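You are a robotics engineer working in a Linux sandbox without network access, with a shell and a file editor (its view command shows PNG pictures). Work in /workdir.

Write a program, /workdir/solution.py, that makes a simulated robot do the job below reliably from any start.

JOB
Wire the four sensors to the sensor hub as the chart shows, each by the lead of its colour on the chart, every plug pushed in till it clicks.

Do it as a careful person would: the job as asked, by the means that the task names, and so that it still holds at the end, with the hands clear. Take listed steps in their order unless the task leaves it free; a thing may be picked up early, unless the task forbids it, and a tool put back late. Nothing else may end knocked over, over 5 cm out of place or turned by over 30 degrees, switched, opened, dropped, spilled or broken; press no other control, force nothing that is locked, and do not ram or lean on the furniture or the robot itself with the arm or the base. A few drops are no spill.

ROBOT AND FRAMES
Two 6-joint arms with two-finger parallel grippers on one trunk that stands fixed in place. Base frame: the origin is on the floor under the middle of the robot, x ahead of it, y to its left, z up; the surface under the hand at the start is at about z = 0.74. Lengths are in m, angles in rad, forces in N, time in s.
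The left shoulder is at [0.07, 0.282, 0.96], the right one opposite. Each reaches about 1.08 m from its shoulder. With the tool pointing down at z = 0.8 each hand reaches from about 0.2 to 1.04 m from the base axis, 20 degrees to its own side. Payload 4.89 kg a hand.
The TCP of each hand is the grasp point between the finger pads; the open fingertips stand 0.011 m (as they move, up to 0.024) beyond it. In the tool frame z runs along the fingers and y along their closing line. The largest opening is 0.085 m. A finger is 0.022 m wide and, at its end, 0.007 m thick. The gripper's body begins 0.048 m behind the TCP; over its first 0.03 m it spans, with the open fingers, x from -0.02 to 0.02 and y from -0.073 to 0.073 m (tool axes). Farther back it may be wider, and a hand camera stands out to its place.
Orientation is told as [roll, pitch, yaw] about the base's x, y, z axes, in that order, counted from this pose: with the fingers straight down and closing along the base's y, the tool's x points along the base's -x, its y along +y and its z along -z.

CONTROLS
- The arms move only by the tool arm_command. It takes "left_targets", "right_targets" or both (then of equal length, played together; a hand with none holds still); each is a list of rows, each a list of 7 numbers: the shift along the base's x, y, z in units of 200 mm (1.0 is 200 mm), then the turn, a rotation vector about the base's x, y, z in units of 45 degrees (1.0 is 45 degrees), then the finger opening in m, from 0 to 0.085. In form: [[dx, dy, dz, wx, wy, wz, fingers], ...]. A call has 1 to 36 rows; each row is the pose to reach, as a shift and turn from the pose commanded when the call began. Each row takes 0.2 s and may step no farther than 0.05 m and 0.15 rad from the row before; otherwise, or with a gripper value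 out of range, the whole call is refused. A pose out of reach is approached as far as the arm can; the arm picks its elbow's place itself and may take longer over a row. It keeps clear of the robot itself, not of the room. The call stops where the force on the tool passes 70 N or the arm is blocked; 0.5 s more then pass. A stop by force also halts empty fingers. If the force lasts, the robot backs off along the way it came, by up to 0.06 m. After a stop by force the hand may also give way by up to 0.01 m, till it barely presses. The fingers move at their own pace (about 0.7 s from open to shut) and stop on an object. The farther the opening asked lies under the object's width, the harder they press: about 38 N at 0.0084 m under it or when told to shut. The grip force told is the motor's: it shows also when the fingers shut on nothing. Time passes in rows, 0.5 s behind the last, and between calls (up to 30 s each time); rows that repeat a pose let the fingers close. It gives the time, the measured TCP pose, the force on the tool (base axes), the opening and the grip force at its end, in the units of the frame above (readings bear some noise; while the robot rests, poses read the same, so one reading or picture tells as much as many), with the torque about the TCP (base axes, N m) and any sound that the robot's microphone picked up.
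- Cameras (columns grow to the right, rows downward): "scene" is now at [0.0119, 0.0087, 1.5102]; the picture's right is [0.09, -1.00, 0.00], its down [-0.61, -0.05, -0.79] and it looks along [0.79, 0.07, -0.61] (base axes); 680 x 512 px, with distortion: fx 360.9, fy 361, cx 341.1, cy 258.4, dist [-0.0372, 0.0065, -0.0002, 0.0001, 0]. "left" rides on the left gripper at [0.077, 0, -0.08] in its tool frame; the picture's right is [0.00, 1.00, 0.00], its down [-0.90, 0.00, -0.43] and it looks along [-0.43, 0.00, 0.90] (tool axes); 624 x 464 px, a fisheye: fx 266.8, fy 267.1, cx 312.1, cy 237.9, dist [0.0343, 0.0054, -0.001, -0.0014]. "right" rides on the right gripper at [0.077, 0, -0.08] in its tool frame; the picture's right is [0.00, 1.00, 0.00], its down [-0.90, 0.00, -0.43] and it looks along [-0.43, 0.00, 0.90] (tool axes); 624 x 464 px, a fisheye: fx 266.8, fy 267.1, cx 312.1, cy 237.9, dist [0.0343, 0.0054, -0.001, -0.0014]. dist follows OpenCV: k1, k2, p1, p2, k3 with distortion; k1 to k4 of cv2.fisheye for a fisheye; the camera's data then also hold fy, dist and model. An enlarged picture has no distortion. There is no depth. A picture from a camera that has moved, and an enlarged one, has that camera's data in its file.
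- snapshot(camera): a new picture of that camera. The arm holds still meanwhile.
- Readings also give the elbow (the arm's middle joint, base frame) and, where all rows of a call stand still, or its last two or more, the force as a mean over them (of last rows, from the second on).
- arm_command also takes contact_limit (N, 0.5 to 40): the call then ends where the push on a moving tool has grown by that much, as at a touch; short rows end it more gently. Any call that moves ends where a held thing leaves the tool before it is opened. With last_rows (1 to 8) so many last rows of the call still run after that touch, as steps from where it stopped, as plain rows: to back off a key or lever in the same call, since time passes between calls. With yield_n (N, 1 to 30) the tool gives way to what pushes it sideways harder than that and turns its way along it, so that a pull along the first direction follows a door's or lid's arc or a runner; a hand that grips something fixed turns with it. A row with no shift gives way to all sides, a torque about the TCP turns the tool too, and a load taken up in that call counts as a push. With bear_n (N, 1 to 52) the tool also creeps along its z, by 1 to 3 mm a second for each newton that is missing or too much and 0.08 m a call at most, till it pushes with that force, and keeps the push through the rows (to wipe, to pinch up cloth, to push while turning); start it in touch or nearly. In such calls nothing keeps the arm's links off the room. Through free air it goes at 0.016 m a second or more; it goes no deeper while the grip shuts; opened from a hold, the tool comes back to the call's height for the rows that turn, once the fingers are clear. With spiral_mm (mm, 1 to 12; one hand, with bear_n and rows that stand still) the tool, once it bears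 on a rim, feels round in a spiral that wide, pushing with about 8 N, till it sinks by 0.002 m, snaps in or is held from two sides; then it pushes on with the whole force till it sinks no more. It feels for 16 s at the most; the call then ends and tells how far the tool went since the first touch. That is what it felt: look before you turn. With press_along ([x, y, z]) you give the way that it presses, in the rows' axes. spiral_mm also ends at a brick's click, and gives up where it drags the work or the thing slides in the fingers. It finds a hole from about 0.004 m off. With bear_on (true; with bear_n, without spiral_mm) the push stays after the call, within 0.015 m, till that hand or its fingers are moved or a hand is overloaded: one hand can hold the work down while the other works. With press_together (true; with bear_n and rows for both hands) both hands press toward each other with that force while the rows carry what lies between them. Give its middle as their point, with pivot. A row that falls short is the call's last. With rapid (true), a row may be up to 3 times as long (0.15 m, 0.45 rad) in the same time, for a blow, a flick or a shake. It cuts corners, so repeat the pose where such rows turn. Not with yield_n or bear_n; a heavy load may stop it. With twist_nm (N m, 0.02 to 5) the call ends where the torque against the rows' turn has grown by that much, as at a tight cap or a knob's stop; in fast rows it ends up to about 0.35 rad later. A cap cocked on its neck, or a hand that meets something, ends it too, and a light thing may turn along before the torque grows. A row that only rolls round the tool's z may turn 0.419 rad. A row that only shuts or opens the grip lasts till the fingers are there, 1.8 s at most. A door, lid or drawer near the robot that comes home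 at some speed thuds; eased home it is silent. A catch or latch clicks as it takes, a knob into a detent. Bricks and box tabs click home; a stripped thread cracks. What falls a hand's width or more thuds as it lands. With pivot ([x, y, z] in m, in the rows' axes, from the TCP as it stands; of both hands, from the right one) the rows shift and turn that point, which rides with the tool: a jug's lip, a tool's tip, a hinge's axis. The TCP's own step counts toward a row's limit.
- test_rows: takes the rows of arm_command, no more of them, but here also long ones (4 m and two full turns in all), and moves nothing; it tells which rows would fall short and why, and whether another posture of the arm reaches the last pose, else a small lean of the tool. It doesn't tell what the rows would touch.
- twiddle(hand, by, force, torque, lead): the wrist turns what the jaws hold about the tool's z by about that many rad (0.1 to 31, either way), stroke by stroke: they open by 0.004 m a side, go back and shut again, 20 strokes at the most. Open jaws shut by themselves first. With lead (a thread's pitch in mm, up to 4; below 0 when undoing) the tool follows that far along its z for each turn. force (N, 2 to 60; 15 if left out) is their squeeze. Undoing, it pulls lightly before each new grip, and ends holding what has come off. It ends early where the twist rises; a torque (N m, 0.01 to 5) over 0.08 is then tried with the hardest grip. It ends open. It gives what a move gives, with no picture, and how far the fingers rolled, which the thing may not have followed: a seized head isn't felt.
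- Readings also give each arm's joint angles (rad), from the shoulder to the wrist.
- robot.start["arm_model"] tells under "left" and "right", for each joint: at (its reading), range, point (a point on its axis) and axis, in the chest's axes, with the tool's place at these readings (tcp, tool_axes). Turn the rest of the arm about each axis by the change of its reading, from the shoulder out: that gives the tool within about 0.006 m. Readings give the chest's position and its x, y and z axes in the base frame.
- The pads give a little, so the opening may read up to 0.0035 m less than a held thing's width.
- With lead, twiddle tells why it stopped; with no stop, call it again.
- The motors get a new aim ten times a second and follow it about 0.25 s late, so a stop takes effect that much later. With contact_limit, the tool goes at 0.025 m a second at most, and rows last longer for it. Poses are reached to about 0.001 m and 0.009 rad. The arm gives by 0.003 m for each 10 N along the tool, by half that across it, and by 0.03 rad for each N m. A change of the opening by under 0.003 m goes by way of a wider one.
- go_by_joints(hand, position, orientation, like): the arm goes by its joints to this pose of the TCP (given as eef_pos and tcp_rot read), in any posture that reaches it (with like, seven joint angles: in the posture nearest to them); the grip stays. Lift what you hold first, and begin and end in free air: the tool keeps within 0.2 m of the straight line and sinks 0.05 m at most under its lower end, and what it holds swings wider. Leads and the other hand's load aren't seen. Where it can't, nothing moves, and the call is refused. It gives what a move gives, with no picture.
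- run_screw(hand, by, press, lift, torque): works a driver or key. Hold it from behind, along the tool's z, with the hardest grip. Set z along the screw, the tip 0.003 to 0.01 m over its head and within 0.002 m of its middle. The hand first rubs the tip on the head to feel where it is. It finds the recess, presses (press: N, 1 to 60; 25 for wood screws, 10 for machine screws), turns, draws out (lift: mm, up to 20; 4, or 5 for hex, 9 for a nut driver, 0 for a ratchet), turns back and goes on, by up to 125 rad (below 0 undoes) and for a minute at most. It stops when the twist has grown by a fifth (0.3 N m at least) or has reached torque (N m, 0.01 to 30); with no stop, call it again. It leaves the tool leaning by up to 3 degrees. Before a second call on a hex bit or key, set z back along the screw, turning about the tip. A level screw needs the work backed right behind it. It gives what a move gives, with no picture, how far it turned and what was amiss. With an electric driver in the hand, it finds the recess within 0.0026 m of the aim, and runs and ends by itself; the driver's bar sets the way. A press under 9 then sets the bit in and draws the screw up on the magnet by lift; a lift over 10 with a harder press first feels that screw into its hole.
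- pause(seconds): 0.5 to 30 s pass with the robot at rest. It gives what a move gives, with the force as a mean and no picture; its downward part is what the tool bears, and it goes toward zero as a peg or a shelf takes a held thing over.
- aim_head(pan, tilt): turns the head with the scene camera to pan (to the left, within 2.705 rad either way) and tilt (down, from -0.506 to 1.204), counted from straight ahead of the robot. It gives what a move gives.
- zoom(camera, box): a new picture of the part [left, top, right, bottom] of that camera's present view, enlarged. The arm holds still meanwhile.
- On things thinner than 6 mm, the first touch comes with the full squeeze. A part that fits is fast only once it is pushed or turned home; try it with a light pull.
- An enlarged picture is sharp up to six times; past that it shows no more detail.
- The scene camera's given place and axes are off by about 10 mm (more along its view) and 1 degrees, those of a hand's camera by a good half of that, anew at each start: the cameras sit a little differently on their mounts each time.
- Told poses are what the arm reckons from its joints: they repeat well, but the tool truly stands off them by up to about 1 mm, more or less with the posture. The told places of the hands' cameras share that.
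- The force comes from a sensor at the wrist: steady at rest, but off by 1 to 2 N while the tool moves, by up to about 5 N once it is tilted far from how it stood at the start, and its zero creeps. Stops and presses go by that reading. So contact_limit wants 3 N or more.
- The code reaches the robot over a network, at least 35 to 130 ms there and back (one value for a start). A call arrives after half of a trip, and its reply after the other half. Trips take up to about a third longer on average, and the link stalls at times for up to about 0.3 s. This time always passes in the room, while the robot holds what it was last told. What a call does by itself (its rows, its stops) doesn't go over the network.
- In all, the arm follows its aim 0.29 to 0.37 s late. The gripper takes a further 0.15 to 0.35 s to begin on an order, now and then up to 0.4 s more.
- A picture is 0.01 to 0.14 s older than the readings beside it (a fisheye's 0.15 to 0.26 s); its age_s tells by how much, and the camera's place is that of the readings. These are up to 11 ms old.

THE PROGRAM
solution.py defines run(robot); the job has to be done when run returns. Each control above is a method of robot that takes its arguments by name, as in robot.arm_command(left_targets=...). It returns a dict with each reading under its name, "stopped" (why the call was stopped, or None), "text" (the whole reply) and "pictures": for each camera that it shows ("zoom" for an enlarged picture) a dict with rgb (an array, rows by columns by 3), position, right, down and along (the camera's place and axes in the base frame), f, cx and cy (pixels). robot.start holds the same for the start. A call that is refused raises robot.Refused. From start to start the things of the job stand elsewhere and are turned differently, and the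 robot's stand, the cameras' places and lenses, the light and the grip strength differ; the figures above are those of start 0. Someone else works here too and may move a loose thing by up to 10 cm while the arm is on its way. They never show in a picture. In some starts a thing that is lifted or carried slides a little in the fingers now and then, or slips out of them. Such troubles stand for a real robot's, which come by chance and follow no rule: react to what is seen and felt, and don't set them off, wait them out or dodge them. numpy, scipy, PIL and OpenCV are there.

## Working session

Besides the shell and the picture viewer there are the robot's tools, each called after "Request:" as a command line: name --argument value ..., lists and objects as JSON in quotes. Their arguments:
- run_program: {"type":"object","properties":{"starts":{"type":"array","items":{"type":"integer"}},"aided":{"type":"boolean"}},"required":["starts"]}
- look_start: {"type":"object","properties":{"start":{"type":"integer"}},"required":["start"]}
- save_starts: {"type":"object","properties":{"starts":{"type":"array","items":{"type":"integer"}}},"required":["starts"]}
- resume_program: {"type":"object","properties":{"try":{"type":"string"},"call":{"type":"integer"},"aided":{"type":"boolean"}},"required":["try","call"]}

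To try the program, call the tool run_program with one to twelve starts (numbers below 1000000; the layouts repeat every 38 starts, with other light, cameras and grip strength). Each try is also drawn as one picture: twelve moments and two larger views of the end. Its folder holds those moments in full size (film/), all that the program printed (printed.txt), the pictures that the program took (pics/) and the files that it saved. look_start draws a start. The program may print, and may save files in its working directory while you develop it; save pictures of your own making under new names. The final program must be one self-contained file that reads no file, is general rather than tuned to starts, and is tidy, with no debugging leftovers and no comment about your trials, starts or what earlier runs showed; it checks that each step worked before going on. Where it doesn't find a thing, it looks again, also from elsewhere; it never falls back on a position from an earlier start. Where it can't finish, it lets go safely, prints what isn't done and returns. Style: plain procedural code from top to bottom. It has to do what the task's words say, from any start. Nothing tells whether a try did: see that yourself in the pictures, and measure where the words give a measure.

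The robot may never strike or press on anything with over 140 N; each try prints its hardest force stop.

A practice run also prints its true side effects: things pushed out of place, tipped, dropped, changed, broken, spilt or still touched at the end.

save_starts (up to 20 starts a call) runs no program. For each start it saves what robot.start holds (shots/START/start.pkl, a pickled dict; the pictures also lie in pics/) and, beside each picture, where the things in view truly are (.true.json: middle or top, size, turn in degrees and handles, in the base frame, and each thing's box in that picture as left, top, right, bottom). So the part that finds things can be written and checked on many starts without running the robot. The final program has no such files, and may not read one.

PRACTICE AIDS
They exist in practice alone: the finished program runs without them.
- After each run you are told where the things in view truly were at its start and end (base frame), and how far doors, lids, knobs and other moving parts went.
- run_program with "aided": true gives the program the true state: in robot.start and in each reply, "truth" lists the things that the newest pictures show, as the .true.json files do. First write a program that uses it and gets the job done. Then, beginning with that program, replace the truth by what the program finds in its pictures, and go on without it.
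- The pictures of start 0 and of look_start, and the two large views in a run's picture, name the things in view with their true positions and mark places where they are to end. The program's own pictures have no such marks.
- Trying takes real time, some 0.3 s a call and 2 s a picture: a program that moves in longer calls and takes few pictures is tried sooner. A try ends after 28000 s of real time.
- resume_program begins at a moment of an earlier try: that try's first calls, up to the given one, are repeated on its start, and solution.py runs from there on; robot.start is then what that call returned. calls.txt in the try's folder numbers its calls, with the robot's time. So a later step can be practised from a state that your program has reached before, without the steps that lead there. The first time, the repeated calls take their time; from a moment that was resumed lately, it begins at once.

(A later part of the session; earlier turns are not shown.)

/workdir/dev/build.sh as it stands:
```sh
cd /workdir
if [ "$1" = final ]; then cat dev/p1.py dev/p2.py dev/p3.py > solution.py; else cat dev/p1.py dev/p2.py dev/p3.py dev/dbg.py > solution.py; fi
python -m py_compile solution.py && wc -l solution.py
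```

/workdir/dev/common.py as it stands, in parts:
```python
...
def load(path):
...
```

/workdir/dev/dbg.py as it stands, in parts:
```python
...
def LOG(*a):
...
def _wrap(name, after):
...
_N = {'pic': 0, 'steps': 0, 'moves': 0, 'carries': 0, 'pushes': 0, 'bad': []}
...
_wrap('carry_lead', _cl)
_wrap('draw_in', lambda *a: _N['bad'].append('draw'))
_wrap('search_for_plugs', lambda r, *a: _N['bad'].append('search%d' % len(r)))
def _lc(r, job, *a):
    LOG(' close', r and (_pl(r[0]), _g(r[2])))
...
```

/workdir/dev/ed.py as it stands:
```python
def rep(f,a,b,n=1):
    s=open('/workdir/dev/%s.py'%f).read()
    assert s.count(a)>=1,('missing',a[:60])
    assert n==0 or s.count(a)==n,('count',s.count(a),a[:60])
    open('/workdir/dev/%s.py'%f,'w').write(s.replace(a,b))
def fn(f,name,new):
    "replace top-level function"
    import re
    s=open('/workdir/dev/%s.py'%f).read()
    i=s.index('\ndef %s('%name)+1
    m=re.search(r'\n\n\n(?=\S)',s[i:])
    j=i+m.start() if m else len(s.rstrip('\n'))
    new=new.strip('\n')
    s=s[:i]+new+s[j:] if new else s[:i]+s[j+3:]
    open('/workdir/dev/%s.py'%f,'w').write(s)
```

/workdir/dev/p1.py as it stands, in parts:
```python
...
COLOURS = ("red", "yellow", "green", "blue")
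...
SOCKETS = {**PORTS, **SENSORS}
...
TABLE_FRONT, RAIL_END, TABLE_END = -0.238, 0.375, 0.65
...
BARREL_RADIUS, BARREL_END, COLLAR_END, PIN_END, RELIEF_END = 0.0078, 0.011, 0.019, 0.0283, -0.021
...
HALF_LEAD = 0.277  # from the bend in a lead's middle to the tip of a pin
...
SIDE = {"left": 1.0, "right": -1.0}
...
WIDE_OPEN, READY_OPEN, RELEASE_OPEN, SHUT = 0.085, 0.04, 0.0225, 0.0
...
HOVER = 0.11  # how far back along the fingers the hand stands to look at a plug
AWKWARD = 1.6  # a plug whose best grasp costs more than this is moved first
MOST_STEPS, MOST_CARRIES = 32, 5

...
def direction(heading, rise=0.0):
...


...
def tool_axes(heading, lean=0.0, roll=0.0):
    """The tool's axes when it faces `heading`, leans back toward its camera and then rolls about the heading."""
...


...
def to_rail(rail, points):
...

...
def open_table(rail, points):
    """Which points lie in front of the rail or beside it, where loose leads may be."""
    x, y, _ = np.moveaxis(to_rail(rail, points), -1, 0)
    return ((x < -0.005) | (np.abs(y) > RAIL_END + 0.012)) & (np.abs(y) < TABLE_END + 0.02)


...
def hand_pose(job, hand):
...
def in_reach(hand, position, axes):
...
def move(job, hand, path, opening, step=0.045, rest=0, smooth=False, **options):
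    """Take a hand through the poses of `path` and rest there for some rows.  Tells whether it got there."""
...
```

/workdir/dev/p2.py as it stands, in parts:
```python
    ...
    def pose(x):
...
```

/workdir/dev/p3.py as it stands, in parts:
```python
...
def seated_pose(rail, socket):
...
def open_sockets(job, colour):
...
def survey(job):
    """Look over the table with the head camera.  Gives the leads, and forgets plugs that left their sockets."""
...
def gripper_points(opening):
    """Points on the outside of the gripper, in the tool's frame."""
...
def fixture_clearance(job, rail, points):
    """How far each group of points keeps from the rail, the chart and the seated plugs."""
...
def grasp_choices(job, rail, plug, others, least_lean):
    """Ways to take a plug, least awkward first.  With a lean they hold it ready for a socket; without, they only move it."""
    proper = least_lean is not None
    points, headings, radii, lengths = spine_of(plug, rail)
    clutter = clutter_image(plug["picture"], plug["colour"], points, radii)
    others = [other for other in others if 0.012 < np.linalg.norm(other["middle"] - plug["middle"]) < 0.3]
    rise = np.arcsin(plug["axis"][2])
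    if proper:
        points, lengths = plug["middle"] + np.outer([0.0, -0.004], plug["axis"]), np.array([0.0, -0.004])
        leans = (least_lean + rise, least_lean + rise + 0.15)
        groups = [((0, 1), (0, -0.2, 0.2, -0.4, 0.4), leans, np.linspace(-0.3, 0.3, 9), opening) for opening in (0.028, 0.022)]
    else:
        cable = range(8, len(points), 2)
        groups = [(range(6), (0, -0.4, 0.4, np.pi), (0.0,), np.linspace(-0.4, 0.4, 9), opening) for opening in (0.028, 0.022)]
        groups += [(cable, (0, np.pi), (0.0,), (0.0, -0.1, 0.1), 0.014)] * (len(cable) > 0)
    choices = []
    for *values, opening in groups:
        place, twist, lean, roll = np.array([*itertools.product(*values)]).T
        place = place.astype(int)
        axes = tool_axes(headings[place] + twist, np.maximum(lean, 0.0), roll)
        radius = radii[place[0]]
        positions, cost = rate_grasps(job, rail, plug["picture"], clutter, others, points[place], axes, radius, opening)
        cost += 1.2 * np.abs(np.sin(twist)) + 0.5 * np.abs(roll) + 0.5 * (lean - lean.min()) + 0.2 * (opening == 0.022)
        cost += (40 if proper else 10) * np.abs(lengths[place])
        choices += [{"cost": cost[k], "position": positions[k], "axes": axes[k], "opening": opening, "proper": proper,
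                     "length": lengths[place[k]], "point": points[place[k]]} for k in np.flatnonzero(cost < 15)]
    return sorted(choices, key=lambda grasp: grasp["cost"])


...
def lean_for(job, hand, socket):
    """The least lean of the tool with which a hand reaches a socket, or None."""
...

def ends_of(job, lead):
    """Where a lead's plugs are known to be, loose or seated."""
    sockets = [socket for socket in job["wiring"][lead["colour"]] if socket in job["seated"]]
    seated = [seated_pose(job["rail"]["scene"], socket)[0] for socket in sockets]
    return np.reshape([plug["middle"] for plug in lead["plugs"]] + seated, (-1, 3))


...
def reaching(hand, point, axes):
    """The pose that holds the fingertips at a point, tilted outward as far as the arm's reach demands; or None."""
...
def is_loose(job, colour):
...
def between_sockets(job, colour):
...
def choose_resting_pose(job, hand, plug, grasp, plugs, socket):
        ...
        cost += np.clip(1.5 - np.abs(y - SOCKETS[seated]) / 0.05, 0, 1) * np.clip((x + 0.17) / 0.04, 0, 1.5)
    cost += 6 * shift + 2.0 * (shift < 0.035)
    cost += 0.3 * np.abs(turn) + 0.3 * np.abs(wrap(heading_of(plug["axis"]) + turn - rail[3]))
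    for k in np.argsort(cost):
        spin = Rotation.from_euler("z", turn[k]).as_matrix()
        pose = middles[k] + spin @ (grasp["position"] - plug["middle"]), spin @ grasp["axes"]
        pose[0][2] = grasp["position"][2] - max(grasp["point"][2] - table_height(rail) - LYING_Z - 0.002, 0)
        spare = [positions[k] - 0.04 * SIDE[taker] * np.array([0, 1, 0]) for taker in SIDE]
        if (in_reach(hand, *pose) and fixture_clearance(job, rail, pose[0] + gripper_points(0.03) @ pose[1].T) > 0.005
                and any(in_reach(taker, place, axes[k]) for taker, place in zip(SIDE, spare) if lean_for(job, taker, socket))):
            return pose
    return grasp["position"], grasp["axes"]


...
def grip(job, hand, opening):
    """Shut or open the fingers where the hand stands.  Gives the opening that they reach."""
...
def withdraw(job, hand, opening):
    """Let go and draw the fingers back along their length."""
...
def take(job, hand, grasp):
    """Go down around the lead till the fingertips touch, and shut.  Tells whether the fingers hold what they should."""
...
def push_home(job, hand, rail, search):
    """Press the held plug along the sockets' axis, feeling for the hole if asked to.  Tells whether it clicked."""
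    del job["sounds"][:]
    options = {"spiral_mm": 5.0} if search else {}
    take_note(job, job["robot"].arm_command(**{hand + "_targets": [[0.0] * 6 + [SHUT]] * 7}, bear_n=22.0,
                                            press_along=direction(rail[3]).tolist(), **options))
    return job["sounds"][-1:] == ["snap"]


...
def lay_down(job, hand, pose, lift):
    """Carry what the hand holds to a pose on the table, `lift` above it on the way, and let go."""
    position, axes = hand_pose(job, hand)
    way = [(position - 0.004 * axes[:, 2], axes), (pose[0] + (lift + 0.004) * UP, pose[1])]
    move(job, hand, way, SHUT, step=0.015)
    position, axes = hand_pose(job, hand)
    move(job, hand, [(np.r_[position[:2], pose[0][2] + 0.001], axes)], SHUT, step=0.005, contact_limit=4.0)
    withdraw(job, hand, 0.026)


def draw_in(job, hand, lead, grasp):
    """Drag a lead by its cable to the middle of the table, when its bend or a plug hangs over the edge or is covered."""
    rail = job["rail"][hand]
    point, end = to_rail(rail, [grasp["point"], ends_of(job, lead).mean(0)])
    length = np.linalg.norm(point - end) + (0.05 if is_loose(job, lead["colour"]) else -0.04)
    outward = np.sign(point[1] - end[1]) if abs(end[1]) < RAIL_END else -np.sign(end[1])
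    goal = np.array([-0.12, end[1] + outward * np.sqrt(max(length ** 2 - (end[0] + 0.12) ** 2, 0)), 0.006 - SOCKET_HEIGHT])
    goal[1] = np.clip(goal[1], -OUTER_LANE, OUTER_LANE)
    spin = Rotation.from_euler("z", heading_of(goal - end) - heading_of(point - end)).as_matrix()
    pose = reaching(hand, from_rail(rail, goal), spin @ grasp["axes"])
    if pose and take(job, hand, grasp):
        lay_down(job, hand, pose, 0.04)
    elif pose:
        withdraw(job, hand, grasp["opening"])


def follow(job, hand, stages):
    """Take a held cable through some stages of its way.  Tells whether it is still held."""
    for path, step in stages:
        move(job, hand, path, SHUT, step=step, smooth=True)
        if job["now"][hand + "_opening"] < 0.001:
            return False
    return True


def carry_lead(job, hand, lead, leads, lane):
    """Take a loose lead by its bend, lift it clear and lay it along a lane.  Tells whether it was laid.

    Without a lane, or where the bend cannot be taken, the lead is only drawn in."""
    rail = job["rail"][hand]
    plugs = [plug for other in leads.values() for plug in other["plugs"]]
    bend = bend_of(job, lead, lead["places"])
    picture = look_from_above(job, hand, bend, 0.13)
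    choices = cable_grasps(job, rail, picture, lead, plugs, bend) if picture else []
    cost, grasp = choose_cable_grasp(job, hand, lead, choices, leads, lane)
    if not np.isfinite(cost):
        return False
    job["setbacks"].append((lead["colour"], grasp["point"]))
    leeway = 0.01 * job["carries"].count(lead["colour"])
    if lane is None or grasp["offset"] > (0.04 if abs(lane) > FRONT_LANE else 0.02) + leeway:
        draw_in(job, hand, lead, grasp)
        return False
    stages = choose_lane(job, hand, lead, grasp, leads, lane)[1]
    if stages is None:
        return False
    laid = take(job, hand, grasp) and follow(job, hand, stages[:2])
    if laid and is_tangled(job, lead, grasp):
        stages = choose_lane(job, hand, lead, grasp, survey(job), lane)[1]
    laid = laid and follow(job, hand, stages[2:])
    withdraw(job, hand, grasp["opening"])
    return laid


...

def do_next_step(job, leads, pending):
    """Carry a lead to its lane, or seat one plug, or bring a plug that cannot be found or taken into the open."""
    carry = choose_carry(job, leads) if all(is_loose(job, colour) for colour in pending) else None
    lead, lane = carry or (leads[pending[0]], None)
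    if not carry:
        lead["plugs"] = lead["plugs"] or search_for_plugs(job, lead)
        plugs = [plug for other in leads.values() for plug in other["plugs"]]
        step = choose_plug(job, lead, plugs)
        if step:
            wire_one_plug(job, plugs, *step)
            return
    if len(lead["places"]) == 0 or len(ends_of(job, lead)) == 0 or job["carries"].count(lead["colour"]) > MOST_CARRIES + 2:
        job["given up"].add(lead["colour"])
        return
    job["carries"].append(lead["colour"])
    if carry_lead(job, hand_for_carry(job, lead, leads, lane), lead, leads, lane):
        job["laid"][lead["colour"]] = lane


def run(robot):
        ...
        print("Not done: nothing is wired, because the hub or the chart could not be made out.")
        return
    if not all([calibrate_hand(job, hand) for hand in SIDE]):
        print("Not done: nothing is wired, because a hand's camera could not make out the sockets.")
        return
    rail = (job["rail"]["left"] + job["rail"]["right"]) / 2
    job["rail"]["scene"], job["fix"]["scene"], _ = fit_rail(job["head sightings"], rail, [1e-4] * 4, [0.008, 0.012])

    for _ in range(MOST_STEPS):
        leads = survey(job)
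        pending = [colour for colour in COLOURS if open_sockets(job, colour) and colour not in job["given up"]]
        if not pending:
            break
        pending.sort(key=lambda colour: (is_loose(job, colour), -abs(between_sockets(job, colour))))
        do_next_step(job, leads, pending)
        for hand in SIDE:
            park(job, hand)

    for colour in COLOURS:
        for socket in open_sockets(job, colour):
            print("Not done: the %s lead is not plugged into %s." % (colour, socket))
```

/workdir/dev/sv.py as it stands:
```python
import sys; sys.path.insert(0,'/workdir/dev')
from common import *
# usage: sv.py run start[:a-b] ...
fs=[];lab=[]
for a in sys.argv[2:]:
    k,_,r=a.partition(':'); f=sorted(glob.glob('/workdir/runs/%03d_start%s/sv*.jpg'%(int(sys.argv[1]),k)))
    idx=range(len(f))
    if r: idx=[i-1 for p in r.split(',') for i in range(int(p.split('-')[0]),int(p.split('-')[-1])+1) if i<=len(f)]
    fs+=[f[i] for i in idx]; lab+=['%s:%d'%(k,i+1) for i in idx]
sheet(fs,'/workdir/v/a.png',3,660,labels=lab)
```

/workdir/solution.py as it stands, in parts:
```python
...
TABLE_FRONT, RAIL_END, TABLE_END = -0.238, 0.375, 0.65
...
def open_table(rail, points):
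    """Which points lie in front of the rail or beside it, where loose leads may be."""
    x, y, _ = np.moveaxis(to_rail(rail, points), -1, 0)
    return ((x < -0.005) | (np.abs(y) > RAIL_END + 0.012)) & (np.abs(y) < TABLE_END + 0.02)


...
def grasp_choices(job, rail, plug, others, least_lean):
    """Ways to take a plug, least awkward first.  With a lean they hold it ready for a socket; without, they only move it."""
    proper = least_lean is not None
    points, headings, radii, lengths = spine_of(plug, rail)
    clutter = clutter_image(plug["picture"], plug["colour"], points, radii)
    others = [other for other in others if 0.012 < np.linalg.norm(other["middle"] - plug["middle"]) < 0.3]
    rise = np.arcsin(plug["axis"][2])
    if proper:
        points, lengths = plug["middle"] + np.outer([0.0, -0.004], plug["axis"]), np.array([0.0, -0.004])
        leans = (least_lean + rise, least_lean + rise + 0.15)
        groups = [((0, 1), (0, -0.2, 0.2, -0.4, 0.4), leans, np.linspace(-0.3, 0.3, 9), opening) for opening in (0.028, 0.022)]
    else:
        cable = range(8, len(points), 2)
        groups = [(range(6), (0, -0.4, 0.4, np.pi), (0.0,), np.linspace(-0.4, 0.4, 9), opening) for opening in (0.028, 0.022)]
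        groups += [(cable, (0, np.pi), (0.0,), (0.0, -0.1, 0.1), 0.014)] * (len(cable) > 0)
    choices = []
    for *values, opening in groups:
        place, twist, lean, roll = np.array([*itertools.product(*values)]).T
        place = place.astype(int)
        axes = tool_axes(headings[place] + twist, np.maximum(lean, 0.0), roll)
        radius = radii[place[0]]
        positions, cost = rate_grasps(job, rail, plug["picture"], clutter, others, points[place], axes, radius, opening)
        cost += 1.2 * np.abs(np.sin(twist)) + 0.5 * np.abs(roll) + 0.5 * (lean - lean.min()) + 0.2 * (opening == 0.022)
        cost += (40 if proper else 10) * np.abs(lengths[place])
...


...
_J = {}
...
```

View /workdir/v/a.png

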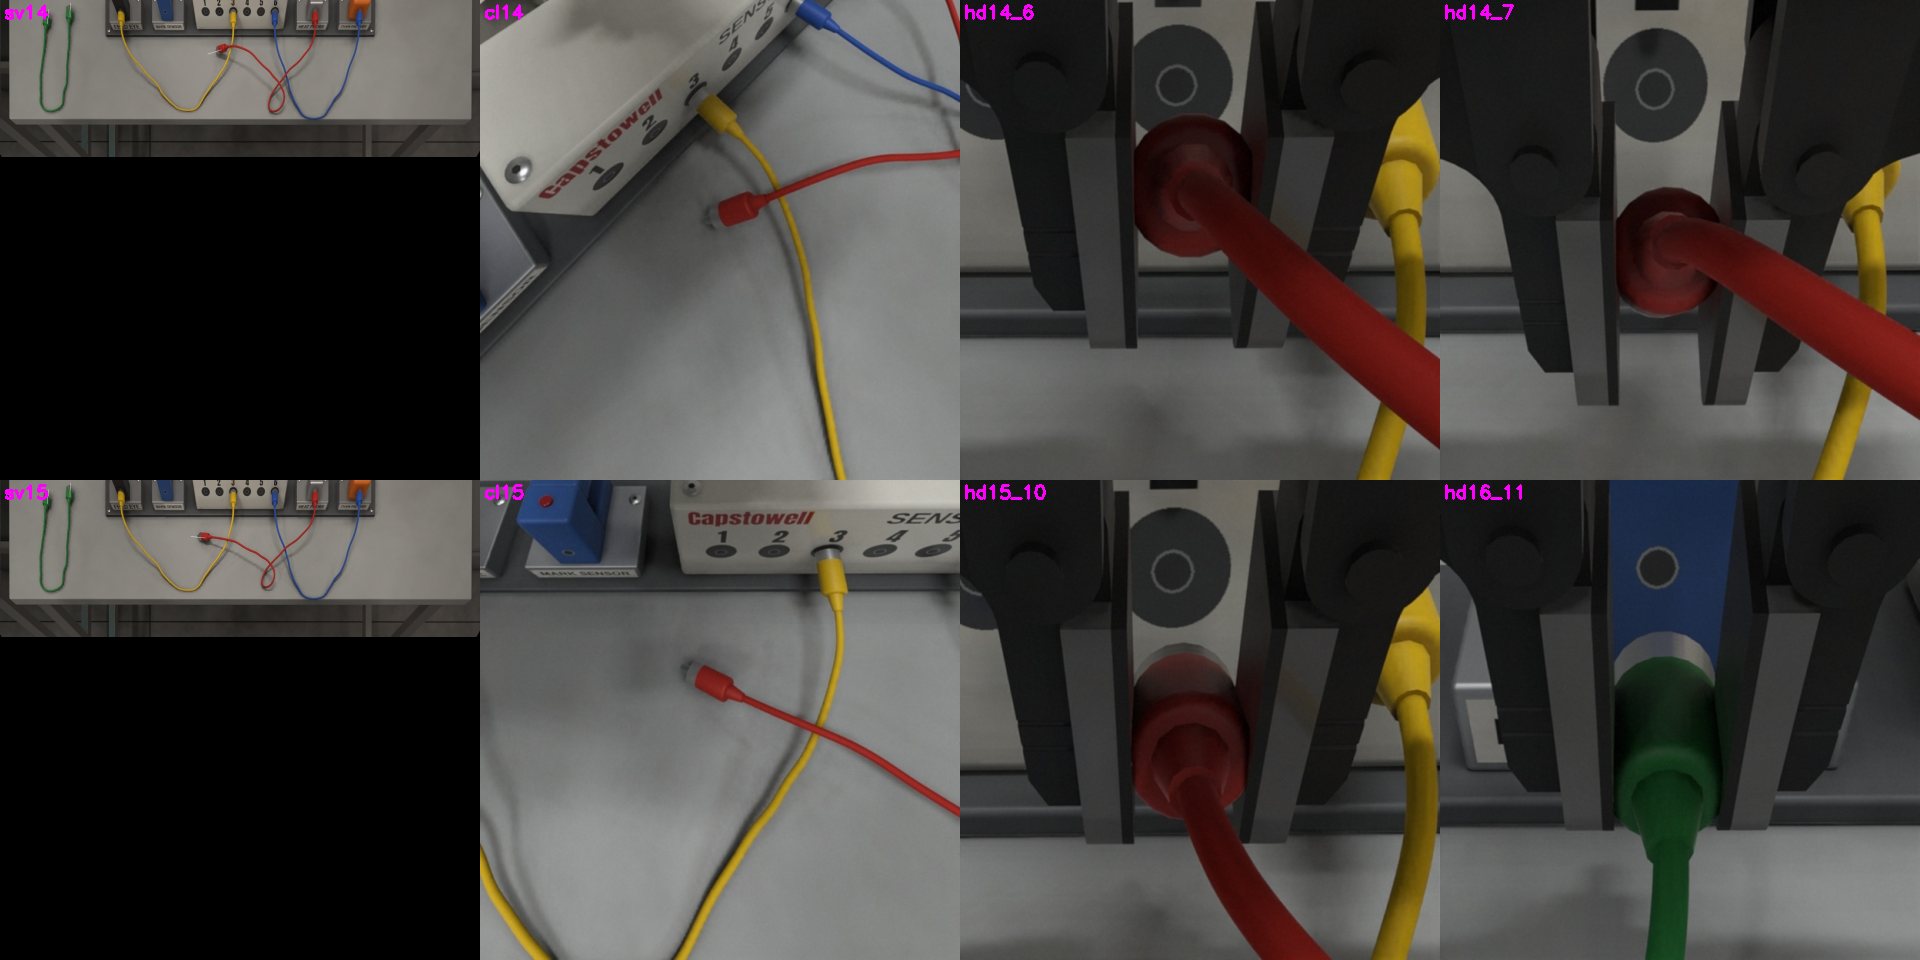

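```bash
cd /workdir && cp dev/p1.py old/p1_036.py && cp dev/p2.py old/p2_036.py && cp dev/p3.py old/p3_036.py && python - <<'E'
import sys; sys.path.insert(0,'dev')
from ed import *
rep('p1','(np.abs(y) > RAIL_END + 0.012)','(np.abs(y) > RAIL_END - 0.025)')
rep('p1','MOST_STEPS, MOST_CARRIES = 32, 5','MOST_STEPS, MOST_CARRIES = 40, 5')
# more leans for moving a plug
rep('p3','(0, -0.4, 0.4, np.pi), (0.0,), np.linspace(-0.4, 0.4, 9), opening) for opening in (0.028, 0.022)]',
 '(0, -0.4, 0.4, np.pi), (0.0, 0.4), np.linspace(-0.4, 0.4, 9), opening)\n                  for opening in (0.028, 0.022)]')
rep('p3','''def ends_of(job, lead):
    """Where a lead's plugs are known to be, loose or seated."""
    sockets = [socket for socket in job["wiring"][lead["colour"]] if socket in job["seated"]]
    seated = [seated_pose(job["rail"]["scene"], socket)[0] for socket in sockets]
    return np.reshape([plug["middle"] for plug in lead["plugs"]] + seated, (-1, 3))
''','''def anchors_of(job, colour):
    """Where the cable of a lead leaves those of its plugs that are seated."""
    poses = [seated_pose(job["rail"]["scene"], socket) for socket in job["wiring"][colour] if socket in job["seated"]]
    return [middle + RELIEF_END * axis for middle, axis in poses]


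def ends_of(job, lead):
    """Where a lead's plugs are known to be, loose or seated."""
    return np.reshape([plug["middle"] for plug in lead["plugs"]] + anchors_of(job, lead["colour"]), (-1, 3))
''')
rep('p3','''        if (in_reach(hand, *pose) and fixture_clearance(job, rail, pose[0] + gripper_points(0.03) @ pose[1].T) > 0.005
''','''        taut = any(np.linalg.norm(pose[0] - anchor) > 1.5 * HALF_LEAD + grasp["length"] for anchor in anchors_of(job, plug["colour"]))
        if (not taut and to_rail(rail, pose[0])[0] > TABLE_FRONT + 0.025 and in_reach(hand, *pose)
                and fixture_clearance(job, rail, pose[0] + gripper_points(0.03) @ pose[1].T) > 0.005
''')
rep('p3','''    del job["sounds"][:]
    options''','''    before = len(job["sounds"])
    options''')
rep('p3','''    return job["sounds"][-1:] == ["snap"]''','''    return job["sounds"][before:][-1:] == ["snap"]''')
rep('p3','''    move(job, hand, way, SHUT, step=0.015)
    position, axes = hand_pose(job, hand)''','''    move(job, hand, way, SHUT, **({"step": 0.004, "contact_limit": 5.0} if job["seated"] else {"step": 0.015}))
    position, axes = hand_pose(job, hand)''')
rep('p3','''    point, end = to_rail(rail, [grasp["point"], ends_of(job, lead).mean(0)])
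    length = np.linalg.norm(point - end) + (0.05 if is_loose(job, lead["colour"]) else -0.04)
''','''    point, end = to_rail(rail, [grasp["point"], np.mean(anchors_of(job, lead["colour"]) or ends_of(job, lead), axis=0)])
    length = np.linalg.norm(point - end) + (0.05 if is_loose(job, lead["colour"]) else -0.02)
''')
rep('p3','''when its bend or a plug hangs over the edge or is covered."""''','''when its bend hangs over the edge or a part is covered."""''')
rep('p3','''def follow(job, hand, stages):''','''def haul_up(job, hand, anchor, grasp):
    """Swing the cable of a half-wired lead up over its socket and down to one side, to bring a hanging plug back."""
    rail = job["rail"][hand]
    aside = rail[3] + 2.0 * np.sign(to_rail(rail, anchor)[1])
    arc = np.r_[direction(rail[3] + np.pi, [0.4, 0.9, 1.4, 1.75]), direction(aside, [1.0, 0.5, -0.1])]
    way = [reaching(hand, point, grasp["axes"]) for point in anchor + (np.linalg.norm(grasp["point"] - anchor) - 0.035) * arc]
    way = [pose for pose in way if pose and fixture_clearance(job, rail, pose[0] + gripper_points(0.004) @ pose[1].T) > 0.01]
    if way and take(job, hand, grasp):
        move(job, hand, way, SHUT, step=0.012, smooth=True)
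    withdraw(job, hand, grasp["opening"])


def follow(job, hand, stages):''')
rep('p3','''    leeway = 0.01 * job["carries"].count(lead["colour"])
''','''    if not is_loose(job, lead["colour"]) and to_rail(rail, lead["places"])[:, 0].min() < TABLE_FRONT - 0.05:
        haul_up(job, hand, anchors_of(job, lead["colour"])[0], grasp)
        return False
    leeway = 0.01 * job["carries"].count(lead["colour"])
''')
rep('p3','the lead is only drawn in."""','the lead is only drawn in or hauled up."""')
rep('p3','''def do_next_step(''','''def press_again(job, socket):
    """Take hold of a seated plug whose cable may have been pulled, and push it home once more."""
    hand = min(SIDE, key=lambda hand: (lean_for(job, hand, socket) or 2.0) - SIDE[hand] * SOCKETS[socket])
    rail = job["rail"][hand]
    axes = tool_axes(rail[3], lean_for(job, hand, socket))
    position = seated_pose(rail, socket)[0] - 0.002 * direction(rail[3]) - 0.018 * axes[:, 2]
    if (move(job, hand, [(position - gap * axes[:, 2], axes) for gap in (HOVER, 0.02)], RELEASE_OPEN, step=0.025, rest=1)
            and move(job, hand, [(position, axes)], RELEASE_OPEN, step=0.004, contact_limit=3.5)
            and 0.0135 < grip(job, hand, SHUT) < 0.017):
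        push_home(job, hand, rail, search=False)
    withdraw(job, hand, RELEASE_OPEN)


def do_next_step(''')
rep('p3','''    for _ in range(MOST_STEPS):
        leads = survey(job)
        pending = [colour for colour in COLOURS if open_sockets(job, colour) and colour not in job["given up"]]
        if not pending:
            break
        pending.sort(key=lambda colour: (is_loose(job, colour), -abs(between_sockets(job, colour))))
        do_next_step(job, leads, pending)
        for hand in SIDE:
''','''    strained = set()  # seated plugs whose cables may have been pulled since they clicked
    for _ in range(MOST_STEPS):
        leads = survey(job)
        seated, job["sounds"] = set(job["seated"]), []
        strained &= seated
        pending = [colour for colour in COLOURS if open_sockets(job, colour) and colour not in job["given up"]]
        pending.sort(key=lambda colour: (is_loose(job, colour), -abs(between_sockets(job, colour))))
        if pending:
            do_next_step(job, leads, pending)
            if job["seated"] <= seated or "pop" in job["sounds"]:
                strained |= seated
        elif strained:
            press_again(job, strained.pop())
        else:
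            break
        for hand in SIDE:
''')
rep('dbg',"""_wrap('draw_in', lambda *a: _N['bad'].append('draw'))""","""_wrap('draw_in', lambda *a: _N['bad'].append('draw'))
_wrap('haul_up', lambda *a: _N['bad'].append('haul'))
_wrap('press_again', lambda r, job, s: (LOG(' pressed again', s), _N['bad'].append('again')))""")
E
sh dev/build.sh; python dev/t11.py 37 3000:14,15,16 3005:15,16,17,18 3003:17,18 2>&1 | tail -12; grep -v -e ' under ' -e 'fit q' /tmp/smoke/log.txt | cut -c1-200
```

```text
1558 solution.py
   4.6 under {'yellow': ['red'], 'blue': ['red']} piled []
   4.6 ===== 3003 17
   4.6  choose ('green [ 21. 555. -46.] h13 r0', 'left', 'mark sensor')
   8.1  close ('green [ 22. 555. -46.] h13 r-3', 'PROPER c1.00 t0 w28 lean9 roll0 h13')
  14.7  take False short -1.8 tcp [ 20.  554.9 -30.6] F [0. 0. 0.] op 4.0
   4.6 under {'yellow': ['red', 'green'], 'blue': ['red']} piled []
   4.6 ===== 3003 18
  22.6  choose None
  30.3  take True short -2.6 tcp [-206.1  312.   -32.8] F [0. 0. 0.] op 4.0
  42.2  laid at [-119.9  367.2  -26.3]
  42.2  carried False left
{'pic': 0, 'steps': 9, 'moves': 4, 'carries': 3, 'pushes': 0, 'bad': ['search0', 'haul', 'carry@50', 'search0', 'haul', 'carry@48', 'take@13', 'take@14', 'take@15', 'search0', 'draw', 'carry@42']}
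   4.6 SURVEY 1 seated 5 | red [-39. -71. -46.] h45 r0; green [ 23. 569. -46.] h0 r0; green [ 38. 489. -46.] h7 r0
   4.6 ===== 3000 14
   4.6  choose ('red [-39. -71. -46.] h45 r0', 'right', 'hub 2')
   8.5  close ('red [-37. -71. -48.] h46 r-2', 'move c4.43 t-93 w14 lean-0 roll0 h29')
  15.1  take True short -2.6 tcp [-113.4 -123.1  -34. ] F [0. 0. 0.] op 4.0
  28.8  laid at [-156.3   48.2  -31.4]
   4.6 SURVEY 2 seated 4 | red [106. 349. -46.] h-172 r0; green [ 23. 568. -46.] h0 r0; green [ 37. 489. -46.] h7 r0
   4.6 ===== 3000 15
  22.6  choose None
  25.1   cable [-327. -257.  -52.] (array([-325., -258.,  -53.]), array([-232., -288.,  -53.]), 'move c2.48 t-277 w18 lean-0 roll0 h-5', 'off 98')
  30.3  take True short -2.6 tcp [-232. -288.  -34.] F [0. 0. 0.] op 4.0
  50.2  carried False right
   4.6 SURVEY 3 seated 4 | red [106. 349. -46.] h-174 r0; green [ 23. 568. -46.] h0 r0; green [ 38. 489. -46.] h6 r0
   4.6 ===== 3000 16
  22.6  choose None
  25.1   cable [-323. -250.  -52.] (array([-324., -248.,  -53.]), array([-225., -281.,  -53.]), 'move c2.66 t-277 w18 lean-0 roll0 h-10', 'off 104')
  30.3  take True short -2.6 tcp [-225. -281.  -34.] F [0. 0. 0.] op 4.0
  47.7  carried False right
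   4.6 SURVEY 4 seated 4 | red [  34. -372.  -46.] h17 r0; red [  23. -517.  -46.] h-7 r0; green [ 24. 585. -46.] h10 r0; green [ 38. 490. -46.] h5 r0
   4.6 ===== 3005 15
   4.6  choose ('red [  23. -517.  -46.] h-7 r0', 'right', 'heat probe')
   7.9  close ('red [  23. -517.  -46.] h-6 r-2', 'PROPER c0.00 t0 w28 lean10 roll0 h-6')
  13.3  take False short -1.8 tcp [  20.8 -517.   -30.4] F [0. 0. 0.] op 4.0
   4.6 SURVEY 5 seated 5 | red [  20. -375.  -46.] h-35 r0; green [ 24. 585. -46.] h10 r0; green [ 38. 490. -46.] h5 r0
   4.6 ===== 3005 16
   4.6  choose ('red [  20. -375.  -46.] h-35 r0', 'right', 'hub 2')
   8.5  close ('red [  21. -375.  -46.] h-35 r-1', 'move c5.53 t6 w28 lean-0 roll17 h-58')
  14.3  take False short -1.8 tcp [  20.3 -381.9  -26.7] F [0. 0. 0.] op 4.0
   4.6 SURVEY 6 seated 5 | red [  17. -374.  -46.] h-35 r0; green [ 24. 585. -46.] h10 r0; green [ 38. 490. -46.] h5 r0
   4.6 ===== 3005 17
   4.6  choose ('red [  17. -374.  -46.] h-35 r0', 'right', 'hub 2')
   8.5  close ('red [  16. -373.  -46.] h-36 r-1', 'move c4.89 t-189 w14 lean-0 roll0 h53')
  18.2  take True short -2.6 tcp [-148.2 -291.1  -32.7] F [0. 0. 0.] op 4.0
  23.0  laid at [-148.2 -291.1  -30.1]
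   4.6 SURVEY 7 seated 5 | red [  11. -376.  -46.] h-40 r0; green [ 24. 585. -46.] h10 r0; green [ 39. 490. -46.] h5 r0
   4.6 ===== 3005 18
   4.6  choose ('red [  11. -376.  -46.] h-40 r0', 'right', 'hub 2')
   8.5  close ('red [  11. -375.  -46.] h-41 r-2', 'move c5.05 t-205 w14 lean-0 roll0 h25')
  16.9  take True short -2.6 tcp [-160.2 -287.4  -32.7] F [0. 0. 0.] op 4.0
  21.7  laid at [-160.2 -287.4  -30.1]
   4.6 SURVEY 8 seated 6 | green [ 21. 555. -46.] h13 r0; green [ 36. 377. -46.] h-22 r0
   4.6 ===== 3003 17
   4.6  choose ('green [ 21. 555. -46.] h13 r0', 'left', 'mark sensor')
   8.1  close ('green [ 22. 555. -46.] h13 r-3', 'PROPER c1.00 t0 w28 lean9 roll0 h13')
  14.7  take False short -1.8 tcp [ 20.  554.9 -30.6] F [0. 0. 0.] op 4.0
   4.6 SURVEY 9 seated 7 | 
   4.6 ===== 3003 18
  22.6  choose None
  30.3  take True short -2.6 tcp [-206.1  312.   -32.8] F [0. 0. 0.] op 4.0
  42.2  laid at [-119.9  367.2  -26.3]
  42.2  carried False left
```

```bash
cd /workdir && python - <<'E'
import sys; sys.path.insert(0,'dev')
from ed import *
rep('p1','''    return ((x < -0.005) | (np.abs(y) > RAIL_END - 0.025)) & (np.abs(y) < TABLE_END + 0.02)''',
'''    beside = np.abs(y) > RAIL_END + np.where(x < 0.05, -0.025, 0.012)
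    return ((x < -0.005) | beside) & (np.abs(y) < TABLE_END + 0.02)''')
rep('p1','Which points lie in front of the rail or beside it,','Which points lie in front of the rail, beside it or on its corners,')
rep('p3','cable = range(8, len(points), 2)','cable = range(8, min(len(points), 20), 2)')
E
sh dev/build.sh; python dev/t11.py 37 3000:14,15 3005:17,18 3003:18 2>&1 | tail -1; grep -v -e ' under ' -e 'fit q' /tmp/smoke/log.txt | cut -c1-200; python dev/sv.py 37 3003:17-20; cat dev/inj.py >> solution.py
```

```text
1559 solution.py
{'pic': 0, 'steps': 5, 'moves': 3, 'carries': 2, 'pushes': 0, 'bad': ['search0', 'haul', 'carry@50', 'take@15', 'search0', 'draw', 'carry@42']}
   4.6 SURVEY 1 seated 5 | red [-39. -71. -46.] h45 r0; green [ 23. 569. -46.] h0 r0; green [ 38. 489. -46.] h7 r0
   4.6 ===== 3000 14
   4.6  choose ('red [-39. -71. -46.] h45 r0', 'right', 'hub 2')
   8.5  close ('red [-37. -71. -48.] h46 r-2', 'move c4.43 t-93 w14 lean-0 roll0 h29')
  15.1  take True short -2.6 tcp [-113.4 -123.1  -34. ] F [0. 0. 0.] op 4.0
  28.8  laid at [-156.3   48.2  -31.4]
   4.6 SURVEY 2 seated 4 | green [ 23. 568. -46.] h0 r0; green [ 37. 489. -46.] h7 r0
   4.6 ===== 3000 15
  22.6  choose None
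  25.1   cable [-327. -257.  -52.] (array([-325., -258.,  -53.]), array([-232., -288.,  -53.]), 'move c2.48 t-277 w18 lean-0 roll0 h-5', 'off 98')
  30.3  take True short -2.6 tcp [-232. -288.  -34.] F [0. 0. 0.] op 4.0
  50.2  carried False right
   4.6 SURVEY 3 seated 5 | red [  17. -374.  -46.] h-35 r0; green [ 24. 585. -46.] h10 r0; green [ 38. 490. -46.] h5 r0
   4.6 ===== 3005 17
   4.6  choose ('red [  17. -374.  -46.] h-35 r0', 'right', 'hub 2')
   8.5  close ('red [  16. -373.  -46.] h-36 r-1', 'move c5.57 t-125 w14 lean-0 roll0 h-36')
  14.9  take True short -2.6 tcp [ -86.  -301.8  -32.7] F [0. 0. 0.] op 4.0
  24.8  laid at [-182.4 -328.4  -30.1]
   4.6 SURVEY 4 seated 5 | red [  11. -376.  -46.] h-40 r0; green [ 24. 585. -46.] h10 r0; green [ 39. 490. -46.] h5 r0
   4.6 ===== 3005 18
   4.6  choose ('red [  11. -376.  -46.] h-40 r0', 'right', 'hub 2')
   8.5  close ('red [  11. -375.  -46.] h-41 r-2', 'move c5.18 t12 w28 lean-0 roll17 h-41')
  14.9  take False short -1.8 tcp [  16.2 -388.   -26.7] F [0. 0. 0.] op 4.0
   4.6 SURVEY 5 seated 7 | 
   4.6 ===== 3003 18
  22.6  choose None
  30.3  take True short -2.6 tcp [-206.1  312.   -32.8] F [0. 0. 0.] op 4.0
  42.2  laid at [-119.9  367.2  -26.3]
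  42.2  carried False left
```

View /workdir/v/a.png

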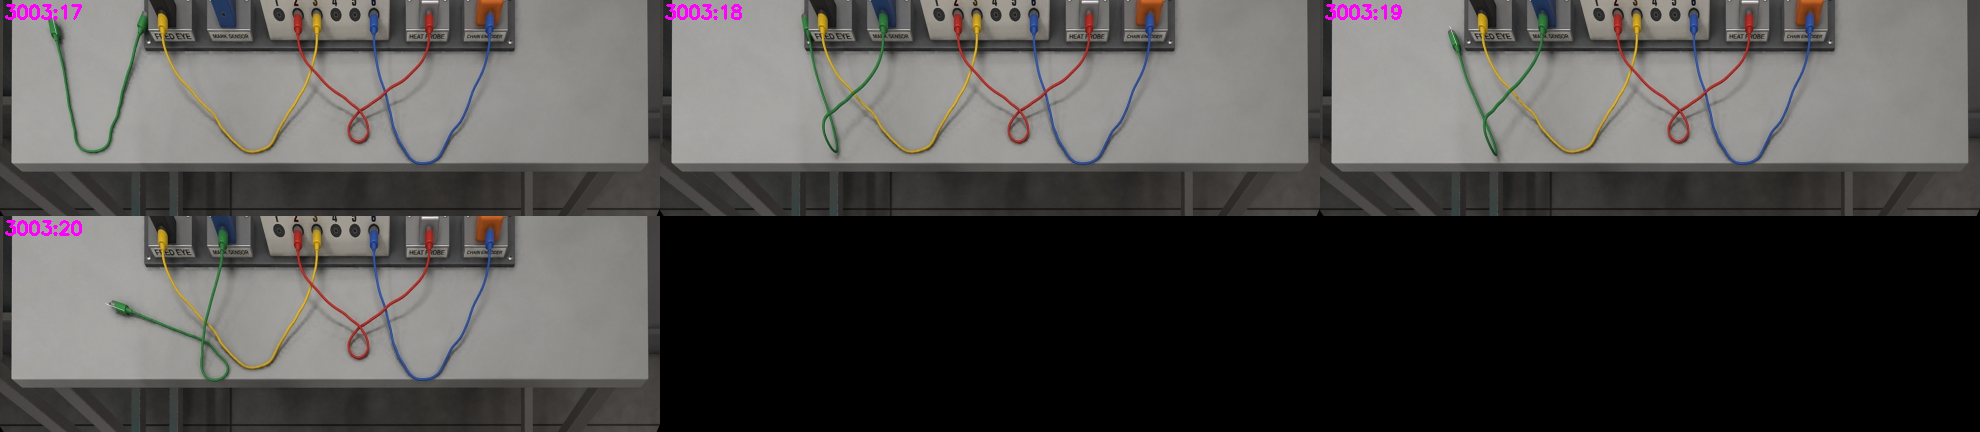

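```bash
cd /workdir && grep -n -E ' (60[5-9]|61[01])\.[0-9] ?s?' runs/037_start3000/calls.txt | cut -c1-140 | head -12; head -3 runs/037_start3000/calls.txt | cut -c1-160
cat > dev/res.py <<'E'


_PKL = '/workdir/runs/037_start3000/job15.pkl'
_S = pickle.load(open(_PKL, 'rb'))
def find_rail_and_chart(job):
    _J['job'] = job
    job['robot'].start['pictures'] = dict(job['robot'].start.get('pictures', {}))
    job['head'] = job['robot'].snapshot(camera='scene')['pictures']['scene']
    job.update(_S); job['head sightings'] = None
    return _S['wiring']
def calibrate_hand(job, hand): return True
def fit_rail(*a): return _S['rail']['scene'], _S['fix']['scene'], 0
_run2 = run
def run(robot):
    robot.start['pictures'] = {c: robot.snapshot(camera=c)['pictures'][c] for c in ('scene', 'left', 'right')}
    _run2(robot)
E
sh dev/build.sh; cat dev/res.py >> solution.py
```

```text
269:269 605.4 s arm_command
270:270 607.3 s arm_command
271:271 610.6 s arm_command
272:272 610.7 s zoom
273:273 610.9 s zoom
274:274 611.1 s zoom
1 2.5 s arm_command
2 5.1 s arm_command
3 6.2 s aim_head
1559 solution.py
```

Request:
resume_program --try "037_start3000" --call 271

```text
start 3000: the program ran to its end; ended at 1127 s after 258 calls; force stops 0; side effects: none; picture: runs/038_start3000/film.png
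truly, at the start (base frame, m): yellow lead middle [0.63, -0.266, 0.743]; yellow plug middle [0.604, -0.112, 0.748], turned 20.0 degrees; yellow plug middle [0.651, -0.128, 0.748], turned 1.0 degrees; green lead middle [0.656, 0.125, 0.743]; green plug middle [0.614, -0.025, 0.748], turned 172.0 degrees; green plug middle [0.661, -0.015, 0.748], turned 172.0 degrees; red lead middle [0.77, -0.264, 0.743]; red plug middle [0.741, -0.127, 0.748], turned -156.0 degrees; red plug middle [0.766, -0.116, 0.748], turned 18.0 degrees; blue lead middle [0.763, 0.28, 0.743]; blue plug middle [0.742, 0.126, 0.748], turned -180.0 degrees; blue plug middle [0.788, 0.142, 0.748], turned 0.0 degrees
truly, at the end (base frame, m): yellow lead middle [0.676, 0.161, 0.765]; yellow plug middle [0.8, 0.31, 0.793], turned -106.0 degrees; yellow plug middle [0.8, 0.018, 0.794], turned 100.0 degrees; green lead middle [0.689, 0.067, 0.773]; green plug middle [0.799, 0.195, 0.794], turned 16.0 degrees; green plug middle [0.799, -0.054, 0.794], turned 55.0 degrees; red lead middle [0.679, -0.09, 0.777]; red plug middle [0.8, -0.195, 0.793], turned -91.0 degrees; red plug middle [0.8, 0.054, 0.793], turned 90.0 degrees; blue lead middle [0.621, -0.375, 0.695]; blue plug middle [0.799, -0.31, 0.792], turned -97.0 degrees; blue plug middle [0.582, -0.388, 0.465], turned 106.0 degrees
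seated 7 steps 16 carries 8 moves 0 pushes 7 t 1126 search0 haul carry@665 search1 take@686 haul carry@689 search0 haul carry@745 search1 take@766 haul carry@770 search1 take@790 haul carry@794 search0 haul carry@847 search1 search1 haul carry@899 search1 haul carry@943 push@1058 again push@1078 again push@1097 again push@1118 again
```

```bash
cd /workdir && grep -v -e ' under ' -e 'fit q' -e ' lane ' runs/038_start3000/log.txt | cut -c1-190 | head -90; python dev/sv.py 38 3000:1-12
```

```text
 610.6 SURVEY 1 seated 4 | green [ 23. 569. -46.] h0 r0; green [ 37. 489. -46.] h7 r0
 633.6  choose None
 636.5   cable [-321. -231.  -52.] (array([-292., -247.,  -53.]), array([-232., -286.,  -53.]), 'move c2.20 t-277 w18 lean-0 roll0 h-5', 'off 80')
 643.4  take True short 2.9 tcp [-232.  -285.8  -28.5] F [ 0.1 -0.5  0.2] op 3.6
 664.9  carried False right
 667.4 SURVEY 2 seated 4 | green [ 38. 489. -46.] h7 r0; green [ 23. 569. -46.] h0 r0
 676.1  choose None
 678.9   cable [-331. -316.  -52.] (array([-293., -341.,  -53.]), array([-233., -383.,  -53.]), 'move c2.40 t-277 w18 lean-0 roll0 h5', 'off 94')
 685.8  take False short 7.0 tcp [-232.8 -382.9  -24.4] F [0.4 0.3 0.8] op 0.0
 689.0  carried False right
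 691.4 SURVEY 3 seated 4 | green [ 23. 569. -46.] h0 r0; green [ 38. 489. -46.] h7 r0
 713.8  choose None
 716.3   cable [-331. -318.  -52.] (array([-296., -343.,  -53.]), array([-221., -379.,  -53.]), 'move c2.59 t-277 w18 lean-0 roll0 h15', 'off 101')
 723.5  take True short 2.8 tcp [-220.9 -379.   -28.6] F [-0.2  0.5  0.2] op 3.2
 745.2  carried False right
 747.8 SURVEY 4 seated 4 | green [ 23. 569. -46.] h0 r0; green [ 38. 489. -46.] h7 r0
 756.5  choose None
 759.2   cable [-331. -313.  -52.] (array([-293., -341.,  -53.]), array([-227., -392.,  -53.]), 'move c2.73 t-277 w18 lean-0 roll0 h-5', 'off 106')
 766.1  take False short 7.6 tcp [-227.1 -391.8  -23.8] F [0.7 0.4 0.4] op 0.0
 769.5  carried False right
 771.9 SURVEY 5 seated 4 | green [ 24. 569. -46.] h0 r0; green [ 38. 489. -46.] h7 r0
 780.6  choose None
 783.4   cable [-331. -316.  -52.] (array([-296., -344.,  -53.]), array([-212., -386.,  -53.]), 'move c2.90 t-277 w18 lean-0 roll0 h5', 'off 113')
 790.3  take False short 7.7 tcp [-212.7 -385.7  -23.7] F [2.6 1.2 1.9] op 0.0
 793.6  carried False right
 796.1 SURVEY 6 seated 4 | green [ 23. 569. -46.] h0 r0; green [ 38. 489. -46.] h7 r0
 818.8  choose None
 821.4   cable [-331. -327.  -52.] (array([-299., -346.,  -53.]), array([-212., -373.,  -53.]), 'move c2.93 t-277 w18 lean-0 roll0 h5', 'off 103')
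 828.4  take True short 2.5 tcp [-211.5 -372.1  -28.9] F [ 0.9 -0.3 -0.2] op 3.2
 847.1  carried False right
 849.6 SURVEY 7 seated 4 | green [ 23. 569. -46.] h0 r0; green [ 38. 489. -46.] h7 r0
 858.2  choose None
 858.2 SURVEY 8 seated 4 | green [ 23. 569. -46.] h0 r0; green [ 38. 489. -46.] h7 r0
 866.9  choose None
 870.3   cable [-331. -178.  -52.] (array([-299., -194.,  -53.]), array([-227., -242.,  -53.]), 'move c2.53 t-277 w18 lean-0 roll0 h15', 'off 97')
 877.5  take True short 2.9 tcp [-227.4 -242.7  -28.5] F [-0.5  0.8  0.5] op 4.0
 898.8  carried False right
 901.5 SURVEY 9 seated 4 | green [ 38. 489. -46.] h7 r0; green [ 23. 569. -46.] h0 r0
 910.0  choose None
 913.2   cable [-331. -207.  -52.] (array([-293., -223.,  -53.]), array([-233., -265.,  -53.]), 'move c2.29 t-277 w18 lean-0 roll0 h5', 'off 89')
 920.2  take True short 2.7 tcp [-232.8 -265.   -28.7] F [-0.7 -0.3  0.5] op 3.2
 942.6  carried False right
 945.3 SURVEY 10 seated 4 | red [-191.  -92.  -46.] h92 r0; green [ 23. 569. -46.] h0 r0; green [ 37. 489. -46.] h7 r0
 945.3  choose ('red [-191.  -92.  -46.] h92 r0', 'right', 'hub 2')
 951.2  close ('red [-191.  -92.  -48.] h91 r2', 'PROPER c0.04 t0 w28 lean13 roll0 h91')
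 960.9  take True short 3.2 tcp [-190.9  -97.1  -26.4] F [ 0.1  0.1 -0.6] op 16.0
 967.6   held [ 0.1  0.  22.3] lean 11.7 -> [-3.2 -1.3 20.9] lean 12.4
 967.6   ring [-0.  -0.1  0.3]
 971.6    heard snap
 971.6   push True {'search': False} tcp [-24.7  54.7  18.8] F [-20.   -4.5   4.2] op 16.0
 971.6  plug_in True tcp [-24.7  54.7  18.8] F [-20.   -4.5   4.2] op 16.0
 979.7 SURVEY 11 seated 5 | green [ 24. 569. -46.] h0 r0; green [ 38. 490. -46.] h7 r0
 979.7  choose ('green [ 38. 490. -46.] h7 r0', 'left', 'mark sensor')
 985.7  close ('green [ 38. 489. -46.] h6 r1', 'PROPER c0.27 t0 w28 lean13 roll0 h6')
 993.4  take True short 1.0 tcp [ 33.5 489.1 -25.7] F [-1.1  1.5  1.6] op 15.2
 999.6   held [ 0.1 -0.  20.7] lean 11.3 -> [-1.8  1.8 19.9] lean 9.9
 999.6   ring [ 0.   0.6 -0.3]
1003.7    heard snap
1003.7   push True {'search': False} tcp [-23.2 194.4  20.6] F [-11.1   2.5   2. ] op 15.2
1003.7  plug_in True tcp [-23.2 194.4  20.6] F [-11.1   2.5   2. ] op 15.2
1011.1 SURVEY 12 seated 6 | green [  0. 535. -46.] h50 r0
1011.1  choose ('green [  0. 535. -46.] h50 r0', 'left', 'hub 5')
1016.4  close ('green [  1. 535. -46.] h49 r1', 'PROPER c0.30 t0 w28 lean12 roll0 h49')
1024.8  take True short 1.2 tcp [ -2.  531.4 -25.6] F [-1.1  1.   1.5] op 15.6
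1033.9   held [-0.  0. 21.] lean 11.3 -> [-1.3  1.2 19.9] lean 8.6
1033.9   ring [0.  0.2 0.1]
1037.9    heard snap
1037.9   push True {'search': False} tcp [-22.9 -54.6  21.6] F [-12.1   2.8   4.1] op 15.6
1037.9  plug_in True tcp [-22.9 -54.6  21.6] F [-12.1   2.8   4.1] op 15.6
1045.9 SURVEY 13 seated 7 | 
1058.3   push False {'search': False} tcp [ -21.4 -309.5   17. ] F [-22.3   0.2   5.8] op 16.0
1061.8  pressed again chain encoder
1064.7 SURVEY 14 seated 7 | 
1077.5   push False {'search': False} tcp [ -22.6 -194.4   16.7] F [-19.2   2.2   2.5] op 15.2
1081.2  pressed again heat probe
1084.6 SURVEY 15 seated 7 | 
1097.0   push False {'search': False} tcp [-23.6 309.6  19.3] F [-20.4  -0.4   4.7] op 15.2
1100.7  pressed again feed eye
1103.6 SURVEY 16 seated 7 | 
1118.1   push False {'search': False} tcp [-24.4  17.4  19.9] F [-23.6   1.9   5.4] op 15.6
1122.2  pressed again hub 3
1126.2 SURVEY 17 seated 7 | 
1126.2 Not done: the blue lead is not plugged into hub 6.
```

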